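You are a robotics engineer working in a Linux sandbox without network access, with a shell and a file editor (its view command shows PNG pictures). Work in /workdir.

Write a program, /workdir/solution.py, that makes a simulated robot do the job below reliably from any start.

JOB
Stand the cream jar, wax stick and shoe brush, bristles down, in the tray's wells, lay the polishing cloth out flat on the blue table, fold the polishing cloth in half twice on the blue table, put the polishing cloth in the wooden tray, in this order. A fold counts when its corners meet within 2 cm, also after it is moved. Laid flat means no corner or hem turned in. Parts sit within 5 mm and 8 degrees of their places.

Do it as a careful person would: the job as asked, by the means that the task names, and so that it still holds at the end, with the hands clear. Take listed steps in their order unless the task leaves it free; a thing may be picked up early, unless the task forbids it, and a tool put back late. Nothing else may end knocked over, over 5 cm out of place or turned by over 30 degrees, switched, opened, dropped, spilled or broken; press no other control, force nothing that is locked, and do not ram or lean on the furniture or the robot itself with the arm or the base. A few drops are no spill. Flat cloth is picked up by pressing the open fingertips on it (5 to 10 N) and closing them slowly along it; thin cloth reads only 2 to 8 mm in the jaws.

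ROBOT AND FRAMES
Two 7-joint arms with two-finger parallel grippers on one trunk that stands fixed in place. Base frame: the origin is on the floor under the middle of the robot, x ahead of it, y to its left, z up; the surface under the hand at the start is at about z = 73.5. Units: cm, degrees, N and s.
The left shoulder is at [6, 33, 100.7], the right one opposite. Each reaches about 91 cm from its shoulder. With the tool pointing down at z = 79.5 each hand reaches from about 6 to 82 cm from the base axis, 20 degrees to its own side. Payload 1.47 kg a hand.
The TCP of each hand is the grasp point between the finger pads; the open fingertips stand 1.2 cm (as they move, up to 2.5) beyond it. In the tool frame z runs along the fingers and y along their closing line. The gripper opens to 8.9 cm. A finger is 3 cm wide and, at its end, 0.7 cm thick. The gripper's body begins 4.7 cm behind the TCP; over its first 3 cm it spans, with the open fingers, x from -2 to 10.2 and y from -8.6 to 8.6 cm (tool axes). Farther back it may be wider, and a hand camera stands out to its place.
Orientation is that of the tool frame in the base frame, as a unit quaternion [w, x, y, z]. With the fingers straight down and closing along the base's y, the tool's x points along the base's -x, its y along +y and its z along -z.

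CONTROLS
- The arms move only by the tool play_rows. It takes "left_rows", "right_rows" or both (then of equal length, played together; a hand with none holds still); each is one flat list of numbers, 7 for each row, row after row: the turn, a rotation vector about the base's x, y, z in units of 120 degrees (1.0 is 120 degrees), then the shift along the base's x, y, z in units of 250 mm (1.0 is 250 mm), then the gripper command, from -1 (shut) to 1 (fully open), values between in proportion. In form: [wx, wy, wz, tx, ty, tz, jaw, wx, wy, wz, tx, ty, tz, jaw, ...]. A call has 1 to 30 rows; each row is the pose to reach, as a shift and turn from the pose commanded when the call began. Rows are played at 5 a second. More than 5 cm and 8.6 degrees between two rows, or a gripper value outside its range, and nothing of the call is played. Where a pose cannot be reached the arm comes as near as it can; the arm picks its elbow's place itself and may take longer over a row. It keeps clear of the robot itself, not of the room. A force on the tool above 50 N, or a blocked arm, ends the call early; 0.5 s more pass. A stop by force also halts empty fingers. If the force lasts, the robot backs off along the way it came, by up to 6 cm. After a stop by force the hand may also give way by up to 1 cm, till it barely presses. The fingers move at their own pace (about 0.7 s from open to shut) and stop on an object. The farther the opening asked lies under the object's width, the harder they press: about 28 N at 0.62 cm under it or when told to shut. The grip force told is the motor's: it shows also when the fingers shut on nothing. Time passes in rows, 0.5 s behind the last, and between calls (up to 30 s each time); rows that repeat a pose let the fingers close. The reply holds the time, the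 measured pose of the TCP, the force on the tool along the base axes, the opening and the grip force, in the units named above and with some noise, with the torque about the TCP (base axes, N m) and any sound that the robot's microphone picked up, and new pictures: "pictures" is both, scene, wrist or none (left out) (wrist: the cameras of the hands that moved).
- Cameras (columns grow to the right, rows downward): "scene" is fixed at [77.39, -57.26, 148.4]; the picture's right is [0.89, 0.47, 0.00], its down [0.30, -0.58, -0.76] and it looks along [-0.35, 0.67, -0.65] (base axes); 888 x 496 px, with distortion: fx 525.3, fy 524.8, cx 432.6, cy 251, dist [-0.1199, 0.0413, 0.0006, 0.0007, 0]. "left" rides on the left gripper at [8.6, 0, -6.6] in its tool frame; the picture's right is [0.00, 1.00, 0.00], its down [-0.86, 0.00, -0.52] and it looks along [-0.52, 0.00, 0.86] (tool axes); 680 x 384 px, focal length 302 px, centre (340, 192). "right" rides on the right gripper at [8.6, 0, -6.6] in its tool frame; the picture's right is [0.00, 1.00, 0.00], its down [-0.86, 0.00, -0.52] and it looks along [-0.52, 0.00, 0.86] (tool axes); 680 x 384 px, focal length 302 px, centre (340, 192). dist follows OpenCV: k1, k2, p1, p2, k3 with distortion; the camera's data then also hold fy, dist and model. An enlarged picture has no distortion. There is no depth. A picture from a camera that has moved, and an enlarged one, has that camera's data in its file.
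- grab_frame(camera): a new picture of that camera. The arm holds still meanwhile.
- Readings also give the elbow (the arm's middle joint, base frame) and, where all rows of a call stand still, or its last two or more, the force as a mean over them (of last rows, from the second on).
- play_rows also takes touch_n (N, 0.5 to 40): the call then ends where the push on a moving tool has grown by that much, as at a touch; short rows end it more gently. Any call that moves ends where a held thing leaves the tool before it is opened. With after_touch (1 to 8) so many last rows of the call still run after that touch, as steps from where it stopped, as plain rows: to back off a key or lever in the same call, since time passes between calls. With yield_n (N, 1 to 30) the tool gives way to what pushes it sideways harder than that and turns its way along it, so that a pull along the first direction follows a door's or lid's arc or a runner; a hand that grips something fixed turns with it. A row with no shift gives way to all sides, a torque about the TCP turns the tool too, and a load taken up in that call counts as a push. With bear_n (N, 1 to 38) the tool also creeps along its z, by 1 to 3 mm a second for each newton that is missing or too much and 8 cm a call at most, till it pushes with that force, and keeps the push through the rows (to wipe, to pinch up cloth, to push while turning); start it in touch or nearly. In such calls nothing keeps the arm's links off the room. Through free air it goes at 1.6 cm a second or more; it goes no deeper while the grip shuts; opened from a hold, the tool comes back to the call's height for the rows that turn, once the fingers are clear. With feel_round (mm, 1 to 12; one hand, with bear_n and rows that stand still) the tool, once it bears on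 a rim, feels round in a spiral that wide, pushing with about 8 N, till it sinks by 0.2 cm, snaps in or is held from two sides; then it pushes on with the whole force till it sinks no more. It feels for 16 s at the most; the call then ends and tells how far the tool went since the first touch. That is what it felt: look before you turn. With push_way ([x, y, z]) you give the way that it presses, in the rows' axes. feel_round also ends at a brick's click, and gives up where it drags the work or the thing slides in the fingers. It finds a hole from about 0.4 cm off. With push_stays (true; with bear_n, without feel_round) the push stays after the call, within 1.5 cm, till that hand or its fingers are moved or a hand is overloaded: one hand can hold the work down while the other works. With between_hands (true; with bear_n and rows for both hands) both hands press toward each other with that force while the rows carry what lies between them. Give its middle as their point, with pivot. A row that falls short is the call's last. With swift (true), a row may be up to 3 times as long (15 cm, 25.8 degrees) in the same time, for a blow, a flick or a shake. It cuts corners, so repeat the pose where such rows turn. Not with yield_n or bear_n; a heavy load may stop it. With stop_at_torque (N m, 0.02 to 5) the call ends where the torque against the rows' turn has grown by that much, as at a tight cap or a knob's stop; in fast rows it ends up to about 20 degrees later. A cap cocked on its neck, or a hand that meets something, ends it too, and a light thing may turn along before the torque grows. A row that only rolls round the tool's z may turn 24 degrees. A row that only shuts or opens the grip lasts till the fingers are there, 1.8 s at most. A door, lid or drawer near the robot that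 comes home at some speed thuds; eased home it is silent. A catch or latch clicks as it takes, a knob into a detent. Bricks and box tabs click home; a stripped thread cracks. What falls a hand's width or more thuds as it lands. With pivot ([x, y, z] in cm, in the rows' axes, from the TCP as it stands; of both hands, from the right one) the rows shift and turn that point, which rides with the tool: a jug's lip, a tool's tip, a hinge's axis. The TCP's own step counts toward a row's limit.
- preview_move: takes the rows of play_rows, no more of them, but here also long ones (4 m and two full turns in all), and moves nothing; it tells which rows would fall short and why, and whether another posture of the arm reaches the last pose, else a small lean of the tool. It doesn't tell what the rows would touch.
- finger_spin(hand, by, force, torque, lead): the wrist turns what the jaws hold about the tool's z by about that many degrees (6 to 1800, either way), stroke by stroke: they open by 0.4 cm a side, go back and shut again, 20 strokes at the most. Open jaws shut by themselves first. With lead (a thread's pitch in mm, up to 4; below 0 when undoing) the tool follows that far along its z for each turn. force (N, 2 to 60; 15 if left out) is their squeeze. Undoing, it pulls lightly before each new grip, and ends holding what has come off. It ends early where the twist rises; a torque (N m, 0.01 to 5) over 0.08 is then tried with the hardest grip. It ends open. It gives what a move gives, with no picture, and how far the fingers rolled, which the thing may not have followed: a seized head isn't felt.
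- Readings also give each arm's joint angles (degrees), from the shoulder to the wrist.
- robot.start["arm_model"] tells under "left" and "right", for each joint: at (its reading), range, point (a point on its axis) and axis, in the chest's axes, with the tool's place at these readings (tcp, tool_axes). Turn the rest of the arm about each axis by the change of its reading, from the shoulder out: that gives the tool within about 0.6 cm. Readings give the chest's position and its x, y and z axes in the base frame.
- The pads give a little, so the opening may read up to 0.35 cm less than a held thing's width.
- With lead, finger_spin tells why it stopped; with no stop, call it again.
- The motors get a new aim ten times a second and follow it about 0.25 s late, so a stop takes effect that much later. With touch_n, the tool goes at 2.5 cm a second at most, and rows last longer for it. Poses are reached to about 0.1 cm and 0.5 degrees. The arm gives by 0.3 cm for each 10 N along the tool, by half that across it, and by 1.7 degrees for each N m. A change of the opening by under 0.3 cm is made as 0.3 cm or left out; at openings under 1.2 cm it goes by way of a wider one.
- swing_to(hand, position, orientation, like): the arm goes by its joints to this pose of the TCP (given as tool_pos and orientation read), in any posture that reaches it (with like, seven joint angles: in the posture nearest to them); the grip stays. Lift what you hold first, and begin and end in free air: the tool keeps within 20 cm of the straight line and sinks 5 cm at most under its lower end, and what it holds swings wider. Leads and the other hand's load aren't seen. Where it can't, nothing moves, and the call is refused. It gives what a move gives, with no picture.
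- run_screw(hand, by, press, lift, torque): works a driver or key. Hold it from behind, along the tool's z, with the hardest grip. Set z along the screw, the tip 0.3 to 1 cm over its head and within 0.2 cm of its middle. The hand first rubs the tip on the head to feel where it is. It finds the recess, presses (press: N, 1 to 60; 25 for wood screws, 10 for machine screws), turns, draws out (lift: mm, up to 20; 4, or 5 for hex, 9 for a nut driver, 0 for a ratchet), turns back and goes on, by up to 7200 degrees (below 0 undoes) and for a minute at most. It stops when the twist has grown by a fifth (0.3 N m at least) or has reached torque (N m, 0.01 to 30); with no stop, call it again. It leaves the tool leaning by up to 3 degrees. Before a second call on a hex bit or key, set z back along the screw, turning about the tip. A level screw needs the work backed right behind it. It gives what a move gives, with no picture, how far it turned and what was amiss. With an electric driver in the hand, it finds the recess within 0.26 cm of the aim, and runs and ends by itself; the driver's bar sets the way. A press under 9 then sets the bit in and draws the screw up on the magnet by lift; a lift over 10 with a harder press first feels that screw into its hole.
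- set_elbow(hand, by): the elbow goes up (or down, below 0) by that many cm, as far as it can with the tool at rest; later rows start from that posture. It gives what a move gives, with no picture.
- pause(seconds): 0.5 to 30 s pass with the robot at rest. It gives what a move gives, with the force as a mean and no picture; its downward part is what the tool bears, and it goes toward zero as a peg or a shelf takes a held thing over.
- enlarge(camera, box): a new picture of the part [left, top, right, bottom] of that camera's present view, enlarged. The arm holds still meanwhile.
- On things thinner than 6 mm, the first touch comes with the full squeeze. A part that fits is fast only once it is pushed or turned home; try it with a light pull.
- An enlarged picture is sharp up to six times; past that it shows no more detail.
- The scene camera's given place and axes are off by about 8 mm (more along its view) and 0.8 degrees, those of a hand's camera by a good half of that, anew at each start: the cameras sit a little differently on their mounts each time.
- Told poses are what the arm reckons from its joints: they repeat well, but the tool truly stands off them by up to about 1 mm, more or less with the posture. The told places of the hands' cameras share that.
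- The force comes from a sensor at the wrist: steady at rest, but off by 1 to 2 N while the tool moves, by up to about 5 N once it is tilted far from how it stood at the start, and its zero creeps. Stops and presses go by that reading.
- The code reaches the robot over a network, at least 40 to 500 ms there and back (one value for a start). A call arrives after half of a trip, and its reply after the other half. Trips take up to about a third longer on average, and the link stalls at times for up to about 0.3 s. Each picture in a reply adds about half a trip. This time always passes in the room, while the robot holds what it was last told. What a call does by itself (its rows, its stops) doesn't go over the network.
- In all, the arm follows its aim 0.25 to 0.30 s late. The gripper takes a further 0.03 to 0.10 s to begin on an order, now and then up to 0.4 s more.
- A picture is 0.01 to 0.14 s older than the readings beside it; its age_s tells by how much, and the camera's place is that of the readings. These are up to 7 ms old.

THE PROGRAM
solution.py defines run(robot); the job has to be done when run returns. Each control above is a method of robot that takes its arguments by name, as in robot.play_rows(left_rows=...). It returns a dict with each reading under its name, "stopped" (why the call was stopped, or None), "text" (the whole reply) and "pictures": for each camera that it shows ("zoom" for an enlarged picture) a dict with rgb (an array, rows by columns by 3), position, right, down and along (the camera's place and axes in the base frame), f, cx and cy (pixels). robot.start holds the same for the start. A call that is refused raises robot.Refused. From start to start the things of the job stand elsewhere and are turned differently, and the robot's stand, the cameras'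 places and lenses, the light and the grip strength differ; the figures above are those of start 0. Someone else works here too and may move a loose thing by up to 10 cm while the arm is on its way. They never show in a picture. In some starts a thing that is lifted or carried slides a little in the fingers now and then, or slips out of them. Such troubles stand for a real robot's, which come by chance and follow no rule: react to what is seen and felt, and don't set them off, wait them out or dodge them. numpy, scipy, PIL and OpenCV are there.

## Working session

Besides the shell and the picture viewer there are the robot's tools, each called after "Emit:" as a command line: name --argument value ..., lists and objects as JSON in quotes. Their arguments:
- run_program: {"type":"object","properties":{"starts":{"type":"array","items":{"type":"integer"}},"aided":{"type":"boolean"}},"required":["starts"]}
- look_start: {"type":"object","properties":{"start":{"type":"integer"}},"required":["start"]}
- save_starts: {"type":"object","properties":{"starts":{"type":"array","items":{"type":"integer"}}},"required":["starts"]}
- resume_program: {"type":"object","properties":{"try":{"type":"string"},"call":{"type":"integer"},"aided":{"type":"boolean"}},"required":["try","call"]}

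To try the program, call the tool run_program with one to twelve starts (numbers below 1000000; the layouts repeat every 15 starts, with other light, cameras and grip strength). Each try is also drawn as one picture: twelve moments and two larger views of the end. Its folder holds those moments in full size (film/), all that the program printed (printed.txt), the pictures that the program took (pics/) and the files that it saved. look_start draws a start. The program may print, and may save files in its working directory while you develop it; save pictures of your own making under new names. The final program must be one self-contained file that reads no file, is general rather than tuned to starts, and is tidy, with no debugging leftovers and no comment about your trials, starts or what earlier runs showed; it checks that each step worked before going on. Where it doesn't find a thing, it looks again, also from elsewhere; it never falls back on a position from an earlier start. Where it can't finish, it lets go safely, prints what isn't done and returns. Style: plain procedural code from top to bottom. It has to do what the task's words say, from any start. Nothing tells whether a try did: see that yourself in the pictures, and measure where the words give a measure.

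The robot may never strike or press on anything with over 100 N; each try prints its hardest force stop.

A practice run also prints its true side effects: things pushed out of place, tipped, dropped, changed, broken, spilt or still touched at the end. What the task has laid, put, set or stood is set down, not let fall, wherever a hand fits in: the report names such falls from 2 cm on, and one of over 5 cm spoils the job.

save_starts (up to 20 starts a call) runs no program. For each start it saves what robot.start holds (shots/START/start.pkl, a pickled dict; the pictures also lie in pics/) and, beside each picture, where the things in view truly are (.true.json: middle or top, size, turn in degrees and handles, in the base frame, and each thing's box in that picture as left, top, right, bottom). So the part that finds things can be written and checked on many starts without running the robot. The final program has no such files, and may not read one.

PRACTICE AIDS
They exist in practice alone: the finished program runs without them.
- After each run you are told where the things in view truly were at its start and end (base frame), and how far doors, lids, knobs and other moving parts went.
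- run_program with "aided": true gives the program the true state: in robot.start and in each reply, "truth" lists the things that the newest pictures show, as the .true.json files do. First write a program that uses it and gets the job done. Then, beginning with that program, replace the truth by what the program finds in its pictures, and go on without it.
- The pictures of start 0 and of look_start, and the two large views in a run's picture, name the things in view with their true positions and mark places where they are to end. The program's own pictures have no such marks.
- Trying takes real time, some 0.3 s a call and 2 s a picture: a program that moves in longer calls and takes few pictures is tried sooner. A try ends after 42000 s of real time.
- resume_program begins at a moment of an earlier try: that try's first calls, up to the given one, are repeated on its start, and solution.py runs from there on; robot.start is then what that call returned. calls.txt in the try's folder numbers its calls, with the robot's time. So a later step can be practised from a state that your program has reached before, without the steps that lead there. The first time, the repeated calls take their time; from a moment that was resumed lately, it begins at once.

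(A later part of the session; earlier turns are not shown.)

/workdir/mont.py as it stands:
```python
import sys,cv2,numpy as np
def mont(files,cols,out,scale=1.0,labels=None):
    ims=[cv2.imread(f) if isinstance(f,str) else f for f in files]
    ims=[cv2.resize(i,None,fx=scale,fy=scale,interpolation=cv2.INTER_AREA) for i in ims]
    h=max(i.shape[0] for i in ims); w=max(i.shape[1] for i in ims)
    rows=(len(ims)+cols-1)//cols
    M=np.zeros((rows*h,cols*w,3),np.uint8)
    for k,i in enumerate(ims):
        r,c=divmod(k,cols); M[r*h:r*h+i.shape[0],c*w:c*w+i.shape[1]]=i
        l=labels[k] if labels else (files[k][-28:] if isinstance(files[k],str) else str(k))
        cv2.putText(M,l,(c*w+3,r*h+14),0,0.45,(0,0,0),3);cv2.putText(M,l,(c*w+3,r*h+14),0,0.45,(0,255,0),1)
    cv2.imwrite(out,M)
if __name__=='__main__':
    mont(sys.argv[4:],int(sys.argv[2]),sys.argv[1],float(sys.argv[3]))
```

View /workdir/tmp/a.png

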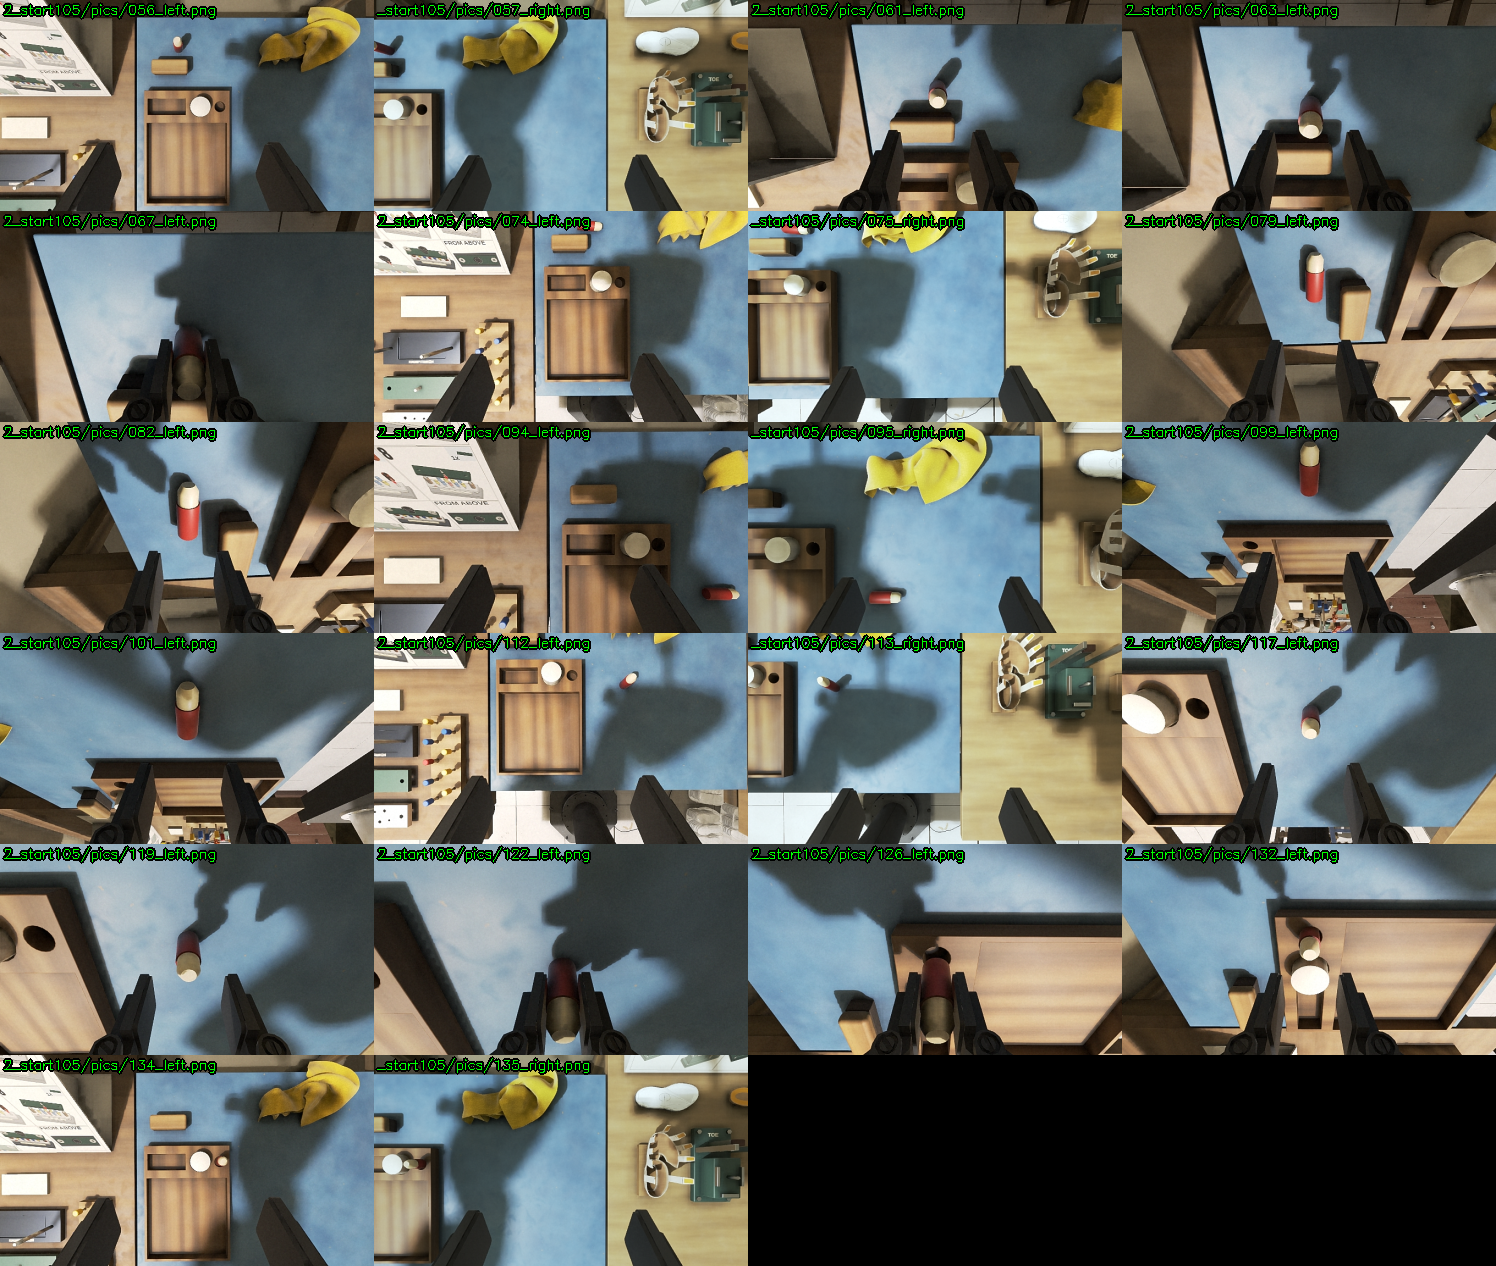

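View /workdir/tmp/b.png

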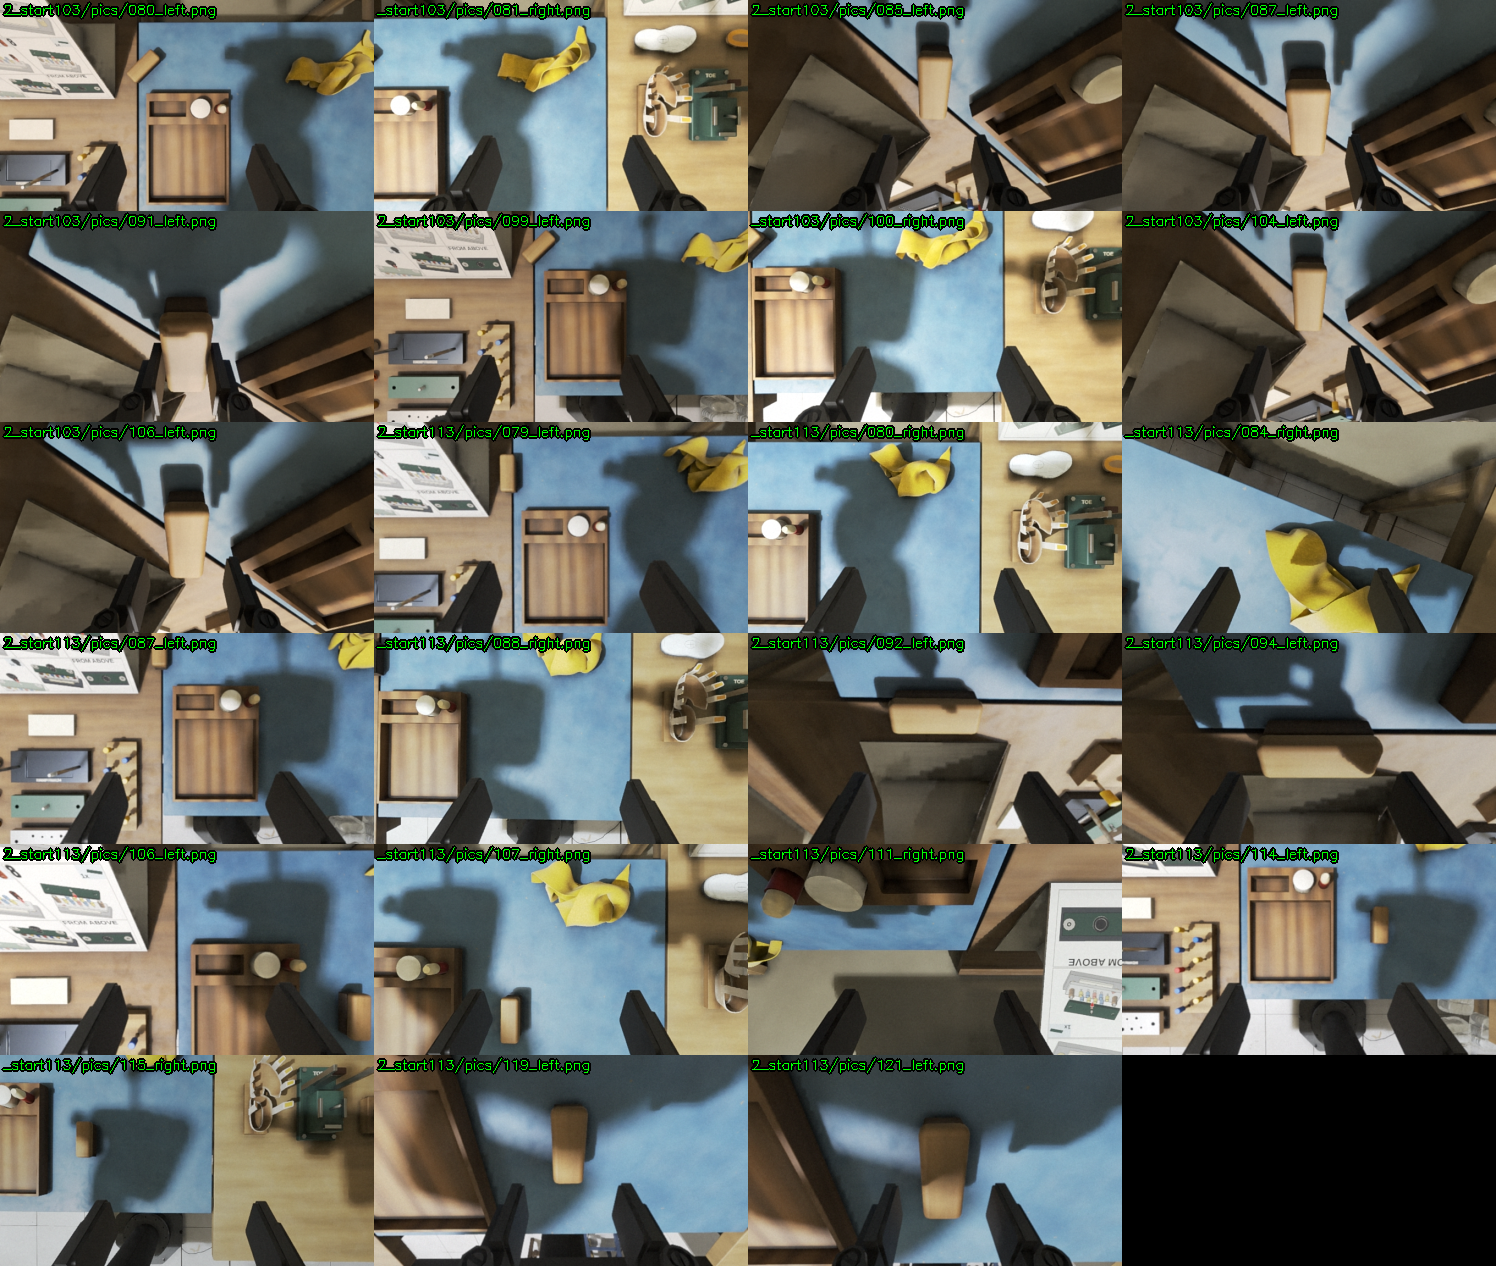

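```bash
cd /workdir && sel(){ for f in runs/092_start$1/pics/*.png; do n=$(basename $f | cut -d_ -f1); n=$((10#$n)); if [ $n -ge $2 ] && [ $n -le $3 ]; then echo $f; fi; done; }; python3 mont.py tmp/a.png 5 0.44 $(sel 113 1 80)
```

```text
(no output)
```

View /workdir/tmp/a.png

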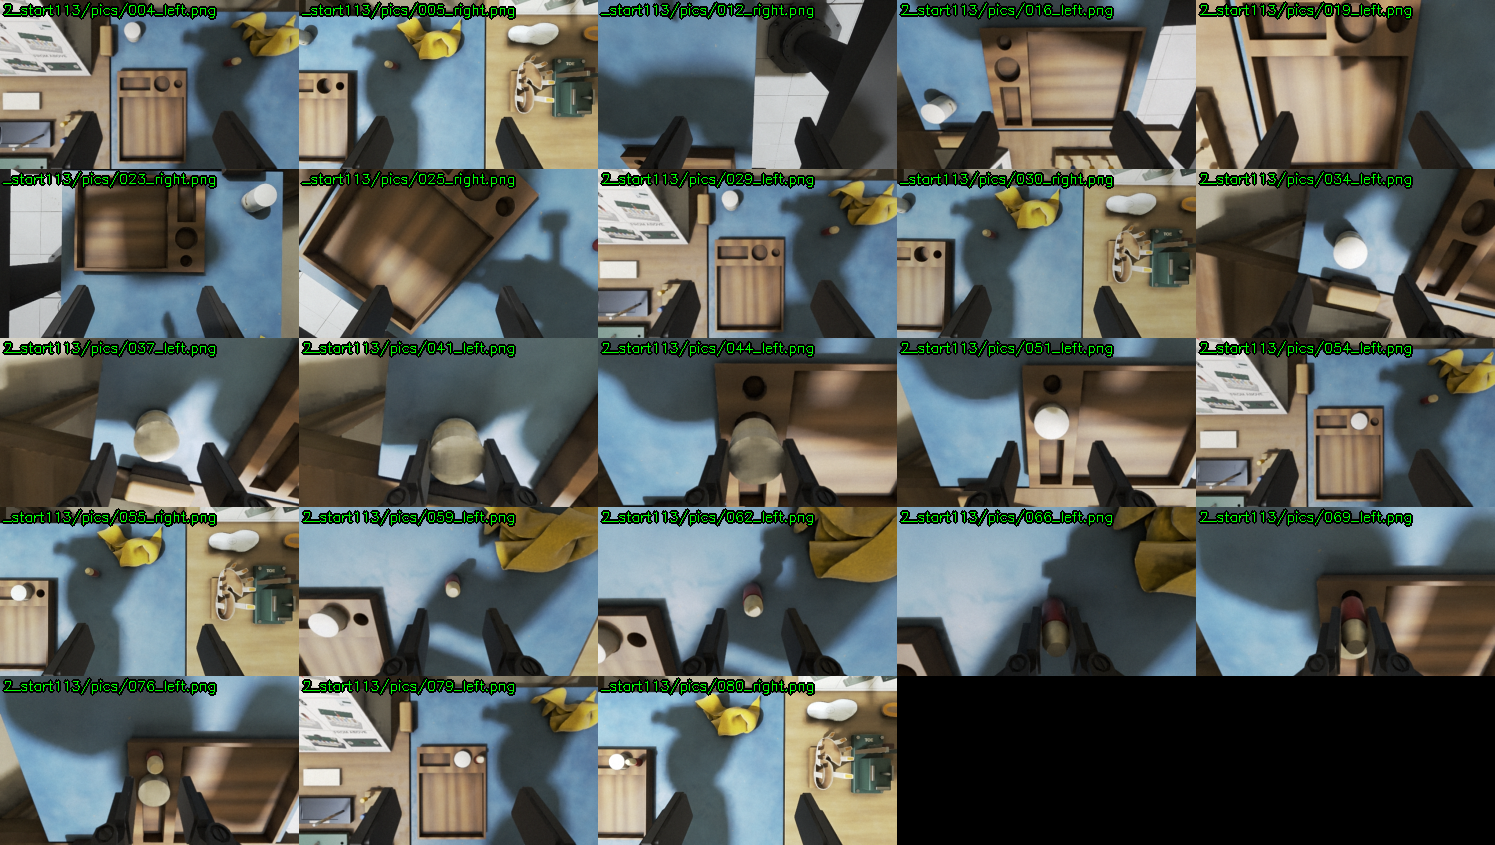

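Emit:
run_program --starts '[114,115,116,1017,2018,3019,4020,5021,6022,7023,8024,9025]'

```text
start 114: the program ran to its end; ended at 984 s after 472 calls; force stops 0; side effects: none; picture: runs/093_start114/film.png
truly, at the start (base frame, cm): shoe brush middle [78.4, 19.6, 75.2], turned 92.0 degrees; cream jar middle [70.7, 5.9, 75.5], turned 95.0 degrees; wax stick middle [68.9, -0.1, 76.4], turned 51.0 degrees; polishing cloth middle [68.3, -14.4, 75.5], its own corners [[66.0, -3.7, 73.6], [67.8, -12.7, 73.6], [77.4, -23.2, 73.6], [61.4, -13.5, 73.6]], 25% lying open; blue table top [59.0, 0.5, 73.5], turned 0.0 degrees; wooden tray top [48.5, 20.0, 74.1], turned -90.0 degrees; wooden tray middle [52.0, 20.0, 74.8], turned -90.0 degrees; small punch middle [44.2, 40.0, 76.5], turned -90.0 degrees; small punch middle [39.8, 40.0, 76.5], turned -90.0 degrees; small punch middle [35.4, 40.0, 76.5], turned -90.0 degrees; medium punch middle [48.6, 40.0, 76.5], turned -90.0 degrees; eighth strap end middle [58.6, -45.2, 82.3], turned to 125.0 degrees (shut 0.0, open 125.0); medium punch middle [46.4, 44.0, 76.5], turned -90.0 degrees; large punch middle [42.0, 44.0, 76.5], turned -90.0 degrees; medium punch middle [37.6, 44.0, 76.5], turned -90.0 degrees; small punch middle [50.8, 44.0, 76.5], turned -90.0 degrees
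truly, at the end (base frame, cm): shoe brush middle [61.8, 24.6, 75.8], turned 89.0 degrees; cream jar middle [61.7, 16.7, 76.1], turned -23.0 degrees; wax stick middle [61.8, 12.1, 77.0], turned -69.0 degrees; polishing cloth middle [49.0, 20.3, 74.6], its own corners [[42.1, 27.5, 74.4], [42.2, 27.3, 74.5], [42.1, 27.3, 75.1], [42.1, 27.4, 74.2]], 25% lying open; blue table top [59.0, 0.5, 73.5], turned 0.0 degrees; wooden tray top [48.5, 20.0, 74.1], turned -90.0 degrees; small punch middle [35.4, 40.0, 76.5], turned -90.0 degrees; small punch middle [39.8, 40.0, 76.5], turned -90.0 degrees; medium punch middle [37.6, 44.0, 76.5], turned -90.0 degrees; medium punch middle [33.2, 44.0, 76.5], turned -90.0 degrees; small punch middle [44.2, 40.0, 76.5], turned -90.0 degrees; large punch middle [42.0, 44.0, 76.5], turned -90.0 degrees; medium punch middle [46.4, 44.0, 76.5], turned -90.0 degrees; medium punch middle [48.6, 40.0, 76.5], turned -90.0 degrees; small punch middle [50.8, 44.0, 76.5], turned -90.0 degrees; punch rack middle [42.0, 42.0, 74.6], turned -90.0 degrees
truly, parts that move: eighth strap end turns from 0 (shut) to 125 (open) degrees: 125 at the start, 125 to 125 on the way, 125 at the end; seventh strap end turns from 0 (shut) to 125 (open) degrees: 125 at the start, 125 to 125 on the way, 125 at the end; ninth strap end turns from 0 (shut) to 125 (open) degrees: 125 at the start, 125 to 125 on the way, 125 at the end; first strap end turns from 0 (shut) to 125 (open) degrees: 125 at the start, 125 to 125 on the way, 125 at the end; second strap end turns from 0 (shut) to 125 (open) degrees: 125 at the start, 125 to 125 on the way, 125 at the end; third strap end turns from 0 (shut) to 125 (open) degrees: 125 at the start, 125 to 125 on the way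, 125 at the end; fourth strap end turns from 0 (shut) to 125 (open) degrees: 125 at the start, 125 to 125 on the way, 125 at the end; fifth strap end turns from 0 (shut) to 125 (open) degrees: 125 at the start, 125 to 125 on the way, 125 at the end

start 115: the program ran to its end; ended at 1035 s after 537 calls; force stops 0; side effects: none; picture: runs/093_start115/film.png
truly, at the start (base frame, cm): shoe brush middle [73.2, 26.9, 75.2], turned -159.0 degrees; cream jar middle [64.9, 3.6, 75.5], turned -62.0 degrees; wax stick middle [73.0, 14.8, 76.4], turned 79.0 degrees; polishing cloth middle [80.4, -8.2, 75.6], its own corners [[78.8, 3.9, 73.6], [82.6, -6.0, 73.6], [86.8, -17.2, 67.9], [74.7, -6.6, 75.4]], 18% lying open; blue table top [59.0, 0.5, 73.5], turned 0.0 degrees; wooden tray top [48.5, 20.0, 74.1], turned -90.0 degrees; ninth strap end middle [58.6, -38.8, 82.3], turned to 125.0 degrees (shut 0.0, open 125.0); first strap end middle [62.2, -38.3, 82.2], turned to 125.0 degrees (shut 0.0, open 125.0); second strap end middle [64.5, -38.3, 82.2], turned to 125.0 degrees (shut 0.0, open 125.0); small punch middle [39.8, 40.0, 76.5], turned -90.0 degrees; small punch middle [44.2, 40.0, 76.5], turned -90.0 degrees; small punch middle [35.4, 40.0, 76.5], turned -90.0 degrees; wooden tray middle [52.0, 20.0, 74.8], turned -90.0 degrees; medium punch middle [48.6, 40.0, 76.5], turned -90.0 degrees; eighth strap end middle [58.6, -45.2, 82.3], turned to 125.0 degrees (shut 0.0, open 125.0); third strap end middle [67.0, -38.7, 82.2], turned to 125.0 degrees (shut 0.0, open 125.0)
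truly, at the end (base frame, cm): shoe brush middle [61.8, 24.8, 75.8], turned -90.0 degrees; cream jar middle [61.8, 16.9, 76.1], turned -152.0 degrees; wax stick middle [61.8, 12.0, 77.0], turned -12.0 degrees; polishing cloth middle [49.0, 20.1, 74.6], its own corners [[42.0, 27.3, 74.6], [42.0, 27.1, 74.4], [42.0, 27.1, 74.2], [42.4, 27.5, 74.9]], 25% lying open; blue table top [59.0, 0.5, 73.5], turned 0.0 degrees; wooden tray top [48.5, 20.0, 74.1], turned -90.0 degrees; small punch middle [35.4, 40.0, 76.5], turned -90.0 degrees; small punch middle [39.8, 40.0, 76.5], turned -90.0 degrees; medium punch middle [37.6, 44.0, 76.5], turned -90.0 degrees; medium punch middle [33.2, 44.0, 76.5], turned -90.0 degrees; small punch middle [44.2, 40.0, 76.5], turned -90.0 degrees; large punch middle [42.0, 44.0, 76.5], turned -90.0 degrees; medium punch middle [46.4, 44.0, 76.5], turned -90.0 degrees; medium punch middle [48.6, 40.0, 76.5], turned -90.0 degrees; small punch middle [50.8, 44.0, 76.5], turned -90.0 degrees; punch rack middle [42.0, 42.0, 74.6], turned -90.0 degrees
truly, parts that move: ninth strap end turns from 0 (shut) to 125 (open) degrees: 125 at the start, 125 to 125 on the way, 125 at the end; first strap end turns from 0 (shut) to 125 (open) degrees: 125 at the start, 125 to 125 on the way, 125 at the end; second strap end turns from 0 (shut) to 125 (open) degrees: 125 at the start, 125 to 125 on the way, 125 at the end; eighth strap end turns from 0 (shut) to 125 (open) degrees: 125 at the start, 125 to 125 on the way, 125 at the end; third strap end turns from 0 (shut) to 125 (open) degrees: 125 at the start, 125 to 125 on the way, 125 at the end; fourth strap end turns from 0 (shut) to 125 (open) degrees: 125 at the start, 125 to 125 on the way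, 125 at the end; fifth strap end turns from 0 (shut) to 125 (open) degrees: 125 at the start, 125 to 125 on the way, 125 at the end; seventh strap end turns from 0 (shut) to 125 (open) degrees: 125 at the start, 125 to 125 on the way, 125 at the end

start 116: the program ran to its end; ended at 842 s after 346 calls; force stops 0; side effects: none; picture: runs/093_start116/film.png
truly, at the start (base frame, cm): shoe brush middle [69.7, 4.5, 75.2], turned 22.0 degrees; cream jar middle [57.3, 3.3, 75.5], turned -127.0 degrees; wax stick middle [68.9, 26.7, 76.4], turned -94.0 degrees; polishing cloth middle [71.6, -14.1, 75.2], its own corners [[70.9, -4.1, 73.6], [72.5, -13.3, 73.6], [79.3, -21.3, 73.7], [63.4, -12.8, 73.9]], 20% lying open; blue table top [59.0, 0.5, 73.5], turned 0.0 degrees; wooden tray top [48.5, 20.0, 74.1], turned -90.0 degrees; top plate middle [37.2, 59.5, 75.8], turned -90.0 degrees; guide plate middle [29.0, 59.5, 75.3], turned -90.0 degrees; rib rest middle [29.0, 59.5, 74.1], turned -90.0 degrees; die base middle [46.5, 59.5, 78.6], turned -90.0 degrees; medium punch middle [33.2, 44.0, 76.5], turned -90.0 degrees; medium punch middle [37.6, 44.0, 76.5], turned -90.0 degrees; large punch middle [42.0, 44.0, 76.5], turned -90.0 degrees; small punch middle [35.4, 40.0, 76.5], turned -90.0 degrees; medium punch middle [46.4, 44.0, 76.5], turned -90.0 degrees; small punch middle [39.8, 40.0, 76.5], turned -90.0 degrees
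truly, at the end (base frame, cm): shoe brush middle [61.8, 24.8, 75.8], turned 90.0 degrees; cream jar middle [61.7, 17.1, 76.1], turned 147.0 degrees; wax stick middle [61.7, 12.2, 77.0], turned 170.0 degrees; polishing cloth middle [49.1, 20.1, 74.5], its own corners [[42.0, 27.2, 74.6], [42.5, 27.3, 74.8], [42.1, 27.0, 74.3], [42.1, 27.3, 74.5]], 24% lying open; blue table top [59.0, 0.5, 73.5], turned 0.0 degrees; wooden tray top [48.5, 20.0, 74.1], turned -90.0 degrees; small punch middle [35.4, 40.0, 76.5], turned -90.0 degrees; small punch middle [39.8, 40.0, 76.5], turned -90.0 degrees; medium punch middle [37.6, 44.0, 76.5], turned -90.0 degrees; medium punch middle [33.2, 44.0, 76.5], turned -90.0 degrees; small punch middle [44.2, 40.0, 76.5], turned -90.0 degrees; large punch middle [42.0, 44.0, 76.5], turned -90.0 degrees; medium punch middle [46.4, 44.0, 76.5], turned -90.0 degrees; medium punch middle [48.6, 40.0, 76.5], turned -90.0 degrees; small punch middle [50.8, 44.0, 76.5], turned -90.0 degrees; punch rack middle [42.0, 42.0, 74.6], turned -90.0 degrees
truly, parts that move: ninth strap end turns from 0 (shut) to 125 (open) degrees: 125 at the start, 125 to 125 on the way, 125 at the end; first strap end turns from 0 (shut) to 125 (open) degrees: 125 at the start, 125 to 125 on the way, 125 at the end; second strap end turns from 0 (shut) to 125 (open) degrees: 125 at the start, 125 to 125 on the way, 125 at the end; eighth strap end turns from 0 (shut) to 125 (open) degrees: 125 at the start, 125 to 125 on the way, 125 at the end; third strap end turns from 0 (shut) to 125 (open) degrees: 125 at the start, 125 to 125 on the way, 125 at the end; fourth strap end turns from 0 (shut) to 125 (open) degrees: 125 at the start, 125 to 125 on the way,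 125 at the end; fifth strap end turns from 0 (shut) to 125 (open) degrees: 125 at the start, 125 to 125 on the way, 125 at the end; seventh strap end turns from 0 (shut) to 125 (open) degrees: 125 at the start, 125 to 125 on the way, 125 at the end

start 1017: the program ran to its end; ended at 796 s after 364 calls; force stops 0; side effects: none; picture: runs/093_start1017/film.png
truly, at the start (base frame, cm): shoe brush middle [76.9, -9.8, 75.2], turned -32.0 degrees; cream jar middle [72.2, 18.8, 75.5], turned -43.0 degrees; wax stick middle [74.6, 28.5, 76.4], turned -138.0 degrees; polishing cloth middle [67.2, -11.2, 75.8], its own corners [[68.8, 0.6, 74.0], [66.4, -11.3, 73.6], [74.5, -16.0, 73.6], [65.5, -5.5, 77.9]], 18% lying open; blue table top [59.0, 0.5, 73.5], turned 0.0 degrees; wooden tray top [48.5, 20.0, 74.1], turned -90.0 degrees; top plate middle [37.2, 59.5, 75.8], turned -90.0 degrees; guide plate middle [29.0, 59.5, 75.3], turned -90.0 degrees; rib rest middle [29.0, 59.5, 74.1], turned -90.0 degrees; medium punch middle [33.2, 44.0, 76.5], turned -90.0 degrees; die base middle [46.5, 59.5, 78.6], turned -90.0 degrees; medium punch middle [37.6, 44.0, 76.5], turned -90.0 degrees; large punch middle [42.0, 44.0, 76.5], turned -90.0 degrees; small punch middle [35.4, 40.0, 76.5], turned -90.0 degrees; medium punch middle [46.4, 44.0, 76.5], turned -90.0 degrees; small punch middle [39.8, 40.0, 76.5], turned -90.0 degrees
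truly, at the end (base frame, cm): shoe brush middle [61.8, 24.6, 75.8], turned -90.0 degrees; cream jar middle [61.7, 16.9, 76.1], turned -134.0 degrees; wax stick middle [61.8, 12.2, 77.0], turned -137.0 degrees; polishing cloth middle [48.6, 20.3, 74.5], its own corners [[41.7, 27.4, 74.4], [42.1, 27.4, 74.2], [41.7, 27.4, 74.7], [41.5, 27.4, 74.5]], 26% lying open; blue table top [59.0, 0.5, 73.5], turned 0.0 degrees; wooden tray top [48.5, 20.0, 74.1], turned -90.0 degrees; small punch middle [35.4, 40.0, 76.5], turned -90.0 degrees; small punch middle [39.8, 40.0, 76.5], turned -90.0 degrees; medium punch middle [37.6, 44.0, 76.5], turned -90.0 degrees; medium punch middle [33.2, 44.0, 76.5], turned -90.0 degrees; small punch middle [44.2, 40.0, 76.5], turned -90.0 degrees; large punch middle [42.0, 44.0, 76.5], turned -90.0 degrees; medium punch middle [46.4, 44.0, 76.5], turned -90.0 degrees; medium punch middle [48.6, 40.0, 76.5], turned -90.0 degrees; small punch middle [50.8, 44.0, 76.5], turned -90.0 degrees; punch rack middle [42.0, 42.0, 74.6], turned -90.0 degrees
truly, parts that move: ninth strap end turns from 0 (shut) to 125 (open) degrees: 125 at the start, 125 to 125 on the way, 125 at the end; eighth strap end turns from 0 (shut) to 125 (open) degrees: 125 at the start, 125 to 125 on the way, 125 at the end; fifth strap end turns from 0 (shut) to 125 (open) degrees: 125 at the start, 125 to 125 on the way, 125 at the end; seventh strap end turns from 0 (shut) to 125 (open) degrees: 125 at the start, 125 to 125 on the way, 125 at the end; sixth strap end turns from 0 (shut) to 125 (open) degrees: 125 at the start, 125 to 125 on the way, 125 at the end; first strap end turns from 0 (shut) to 125 (open) degrees: 125 at the start, 125 to 125 on the way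, 125 at the end; second strap end turns from 0 (shut) to 125 (open) degrees: 125 at the start, 125 to 125 on the way, 125 at the end; third strap end turns from 0 (shut) to 125 (open) degrees: 125 at the start, 125 to 125 on the way, 125 at the end

start 2018: the program ran to its end; ended at 754 s after 361 calls; force stops 0; side effects: none; picture: runs/093_start2018/film.png
truly, at the start (base frame, cm): shoe brush middle [74.1, 33.0, 75.2], turned 0.0 degrees; cream jar middle [76.7, 25.4, 75.5], turned 70.0 degrees; wax stick middle [67.9, -3.2, 76.4], turned -76.0 degrees; polishing cloth middle [75.5, -14.8, 75.8], its own corners [[79.1, -4.2, 73.8], [73.7, -15.1, 73.6], [82.7, -23.8, 74.2], [74.1, -9.1, 75.7]], 17% lying open; blue table top [59.0, 0.5, 73.5], turned 0.0 degrees; wooden tray top [48.5, 20.0, 74.1], turned -90.0 degrees; small punch middle [44.2, 40.0, 76.5], turned -90.0 degrees; wooden tray middle [52.0, 20.0, 74.8], turned -90.0 degrees; small punch middle [39.8, 40.0, 76.5], turned -90.0 degrees; medium punch middle [48.6, 40.0, 76.5], turned -90.0 degrees; small punch middle [35.4, 40.0, 76.5], turned -90.0 degrees; medium punch middle [46.4, 44.0, 76.5], turned -90.0 degrees; small punch middle [50.8, 44.0, 76.5], turned -90.0 degrees; large punch middle [42.0, 44.0, 76.5], turned -90.0 degrees; medium punch middle [37.6, 44.0, 76.5], turned -90.0 degrees; punch rack middle [42.0, 42.0, 74.6], turned -90.0 degrees
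truly, at the end (base frame, cm): shoe brush middle [61.8, 24.6, 75.8], turned -90.0 degrees; cream jar middle [61.7, 16.9, 76.1], turned -22.0 degrees; wax stick middle [61.8, 12.1, 77.0], turned -166.0 degrees; polishing cloth middle [49.0, 20.4, 74.5], its own corners [[41.9, 27.4, 74.6], [42.0, 27.5, 74.4], [42.1, 27.4, 74.9], [41.9, 27.2, 74.8]], 26% lying open; blue table top [59.0, 0.5, 73.5], turned 0.0 degrees; wooden tray top [48.5, 20.0, 74.1], turned -90.0 degrees; small punch middle [35.4, 40.0, 76.5], turned -90.0 degrees; small punch middle [39.8, 40.0, 76.5], turned -90.0 degrees; medium punch middle [37.6, 44.0, 76.5], turned -90.0 degrees; medium punch middle [33.2, 44.0, 76.5], turned -90.0 degrees; small punch middle [44.2, 40.0, 76.5], turned -90.0 degrees; large punch middle [42.0, 44.0, 76.5], turned -90.0 degrees; medium punch middle [46.4, 44.0, 76.5], turned -90.0 degrees; medium punch middle [48.6, 40.0, 76.5], turned -90.0 degrees; small punch middle [50.8, 44.0, 76.5], turned -90.0 degrees; punch rack middle [42.0, 42.0, 74.6], turned -90.0 degrees
truly, parts that move: ninth strap end turns from 0 (shut) to 125 (open) degrees: 125 at the start, 125 to 125 on the way, 125 at the end; first strap end turns from 0 (shut) to 125 (open) degrees: 125 at the start, 125 to 125 on the way, 125 at the end; second strap end turns from 0 (shut) to 125 (open) degrees: 125 at the start, 125 to 125 on the way, 125 at the end; eighth strap end turns from 0 (shut) to 125 (open) degrees: 125 at the start, 125 to 125 on the way, 125 at the end; third strap end turns from 0 (shut) to 125 (open) degrees: 125 at the start, 125 to 125 on the way, 125 at the end; fourth strap end turns from 0 (shut) to 125 (open) degrees: 125 at the start, 125 to 125 on the way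, 125 at the end; fifth strap end turns from 0 (shut) to 125 (open) degrees: 125 at the start, 125 to 125 on the way, 125 at the end; seventh strap end turns from 0 (shut) to 125 (open) degrees: 125 at the start, 125 to 125 on the way, 125 at the end

start 3019: the program ran to its end; ended at 616 s after 317 calls; force stops 0; side effects: none; picture: runs/093_start3019/film.png
truly, at the start (base frame, cm): shoe brush middle [74.9, 19.0, 75.2], turned 50.0 degrees; cream jar middle [66.7, 6.1, 75.5], turned 164.0 degrees; wax stick middle [69.4, 30.2, 76.4], turned -64.0 degrees; polishing cloth middle [76.6, -6.1, 75.2], its own corners [[73.5, 3.8, 73.6], [76.9, -4.7, 73.6], [86.9, -15.0, 73.4], [70.6, -2.5, 73.8]], 20% lying open; blue table top [59.0, 5.5, 73.5], turned 0.0 degrees; wooden tray top [48.5, 25.0, 74.1], turned -90.0 degrees; guide plate middle [29.0, 64.5, 75.3], turned -90.0 degrees; ninth strap end middle [58.6, -33.8, 82.3], turned to 125.0 degrees (shut 0.0, open 125.0); top plate middle [37.2, 64.5, 75.8], turned -90.0 degrees; rib rest middle [29.0, 64.5, 74.1], turned -90.0 degrees; medium punch middle [33.2, 49.0, 76.5], turned -90.0 degrees; medium punch middle [37.6, 49.0, 76.5], turned -90.0 degrees; large punch middle [42.0, 49.0, 76.5], turned -90.0 degrees; small punch middle [35.4, 45.0, 76.5], turned -90.0 degrees; die base middle [46.5, 64.5, 78.6], turned -90.0 degrees; small punch middle [39.8, 45.0, 76.5], turned -90.0 degrees
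truly, at the end (base frame, cm): shoe brush middle [61.8, 29.8, 75.8], turned 90.0 degrees; cream jar middle [61.7, 21.9, 76.1], turned 75.0 degrees; wax stick middle [61.8, 17.1, 77.0], turned -155.0 degrees; polishing cloth middle [49.0, 24.8, 74.6], its own corners [[42.6, 32.0, 74.9], [42.0, 32.0, 74.5], [41.7, 32.5, 74.3], [41.7, 29.8, 74.3]], 27% lying open; blue table top [59.0, 5.5, 73.5], turned 0.0 degrees; wooden tray top [48.5, 25.0, 74.1], turned -90.0 degrees; small punch middle [35.4, 45.0, 76.5], turned -90.0 degrees; small punch middle [39.8, 45.0, 76.5], turned -90.0 degrees; medium punch middle [37.6, 49.0, 76.5], turned -90.0 degrees; small punch middle [44.2, 45.0, 76.5], turned -90.0 degrees; medium punch middle [33.2, 49.0, 76.5], turned -90.0 degrees; large punch middle [42.0, 49.0, 76.5], turned -90.0 degrees; medium punch middle [46.4, 49.0, 76.5], turned -90.0 degrees; medium punch middle [48.6, 45.0, 76.5], turned -90.0 degrees; punch rack middle [42.0, 47.0, 74.6], turned -90.0 degrees; small punch middle [50.8, 49.0, 76.5], turned -90.0 degrees
truly, parts that move: ninth strap end turns from 0 (shut) to 125 (open) degrees: 125 at the start, 125 to 125 on the way, 125 at the end; eighth strap end turns from 0 (shut) to 125 (open) degrees: 125 at the start, 125 to 125 on the way, 125 at the end; seventh strap end turns from 0 (shut) to 125 (open) degrees: 125 at the start, 125 to 125 on the way, 125 at the end; sixth strap end turns from 0 (shut) to 125 (open) degrees: 125 at the start, 125 to 125 on the way, 125 at the end; first strap end turns from 0 (shut) to 125 (open) degrees: 125 at the start, 125 to 125 on the way, 125 at the end; second strap end turns from 0 (shut) to 125 (open) degrees: 125 at the start, 125 to 125 on the way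, 125 at the end; third strap end turns from 0 (shut) to 125 (open) degrees: 125 at the start, 125 to 125 on the way, 125 at the end; fourth strap end turns from 0 (shut) to 125 (open) degrees: 125 at the start, 125 to 125 on the way, 125 at the end

start 4020: the program ran to its end; ended at 671 s after 342 calls; force stops 0; side effects: none; picture: runs/093_start4020/film.png
truly, at the start (base frame, cm): shoe brush middle [71.0, 24.0, 75.2], turned -90.0 degrees; cream jar middle [75.2, 15.1, 75.5], turned -47.0 degrees; wax stick middle [76.1, 22.1, 76.4], turned -179.0 degrees; polishing cloth middle [77.2, -7.7, 75.4], its own corners [[71.5, 2.2, 73.6], [76.1, -6.4, 73.6], [88.1, -13.0, 70.6], [70.2, -8.4, 73.8]], 25% lying open; blue table top [59.0, 0.5, 73.5], turned 0.0 degrees; wooden tray top [48.5, 20.0, 74.1], turned -90.0 degrees; medium punch middle [48.6, 40.0, 76.5], turned -90.0 degrees; small punch middle [50.8, 44.0, 76.5], turned -90.0 degrees; small punch middle [44.2, 40.0, 76.5], turned -90.0 degrees; medium punch middle [46.4, 44.0, 76.5], turned -90.0 degrees; wooden tray middle [52.0, 20.0, 74.8], turned -90.0 degrees; small punch middle [39.8, 40.0, 76.5], turned -90.0 degrees; large punch middle [42.0, 44.0, 76.5], turned -90.0 degrees; punch rack middle [42.0, 42.0, 74.6], turned -90.0 degrees; small punch middle [35.4, 40.0, 76.5], turned -90.0 degrees; medium punch middle [37.6, 44.0, 76.5], turned -90.0 degrees
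truly, at the end (base frame, cm): shoe brush middle [61.8, 24.8, 75.8], turned -90.0 degrees; cream jar middle [61.8, 17.0, 76.1], turned -63.0 degrees; wax stick middle [61.8, 12.2, 77.0], turned 92.0 degrees; polishing cloth middle [49.0, 20.2, 74.5], its own corners [[42.0, 27.2, 74.4], [42.0, 27.3, 74.8], [42.1, 27.4, 74.9], [42.2, 27.2, 74.3]], 24% lying open; blue table top [59.0, 0.5, 73.5], turned 0.0 degrees; wooden tray top [48.5, 20.0, 74.1], turned -90.0 degrees; small punch middle [35.4, 40.0, 76.5], turned -90.0 degrees; small punch middle [39.8, 40.0, 76.5], turned -90.0 degrees; medium punch middle [37.6, 44.0, 76.5], turned -90.0 degrees; medium punch middle [33.2, 44.0, 76.5], turned -90.0 degrees; small punch middle [44.2, 40.0, 76.5], turned -90.0 degrees; large punch middle [42.0, 44.0, 76.5], turned -90.0 degrees; medium punch middle [46.4, 44.0, 76.5], turned -90.0 degrees; medium punch middle [48.6, 40.0, 76.5], turned -90.0 degrees; small punch middle [50.8, 44.0, 76.5], turned -90.0 degrees; punch rack middle [42.0, 42.0, 74.6], turned -90.0 degrees
truly, parts that move: ninth strap end turns from 0 (shut) to 125 (open) degrees: 125 at the start, 125 to 125 on the way, 125 at the end; first strap end turns from 0 (shut) to 125 (open) degrees: 125 at the start, 125 to 125 on the way, 125 at the end; second strap end turns from 0 (shut) to 125 (open) degrees: 125 at the start, 125 to 125 on the way, 125 at the end; eighth strap end turns from 0 (shut) to 125 (open) degrees: 125 at the start, 125 to 125 on the way, 125 at the end; fifth strap end turns from 0 (shut) to 125 (open) degrees: 125 at the start, 125 to 125 on the way, 125 at the end; seventh strap end turns from 0 (shut) to 125 (open) degrees: 125 at the start, 125 to 125 on the way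, 125 at the end; sixth strap end turns from 0 (shut) to 125 (open) degrees: 125 at the start, 125 to 125 on the way, 125 at the end; third strap end turns from 0 (shut) to 125 (open) degrees: 125 at the start, 125 to 125 on the way, 125 at the end

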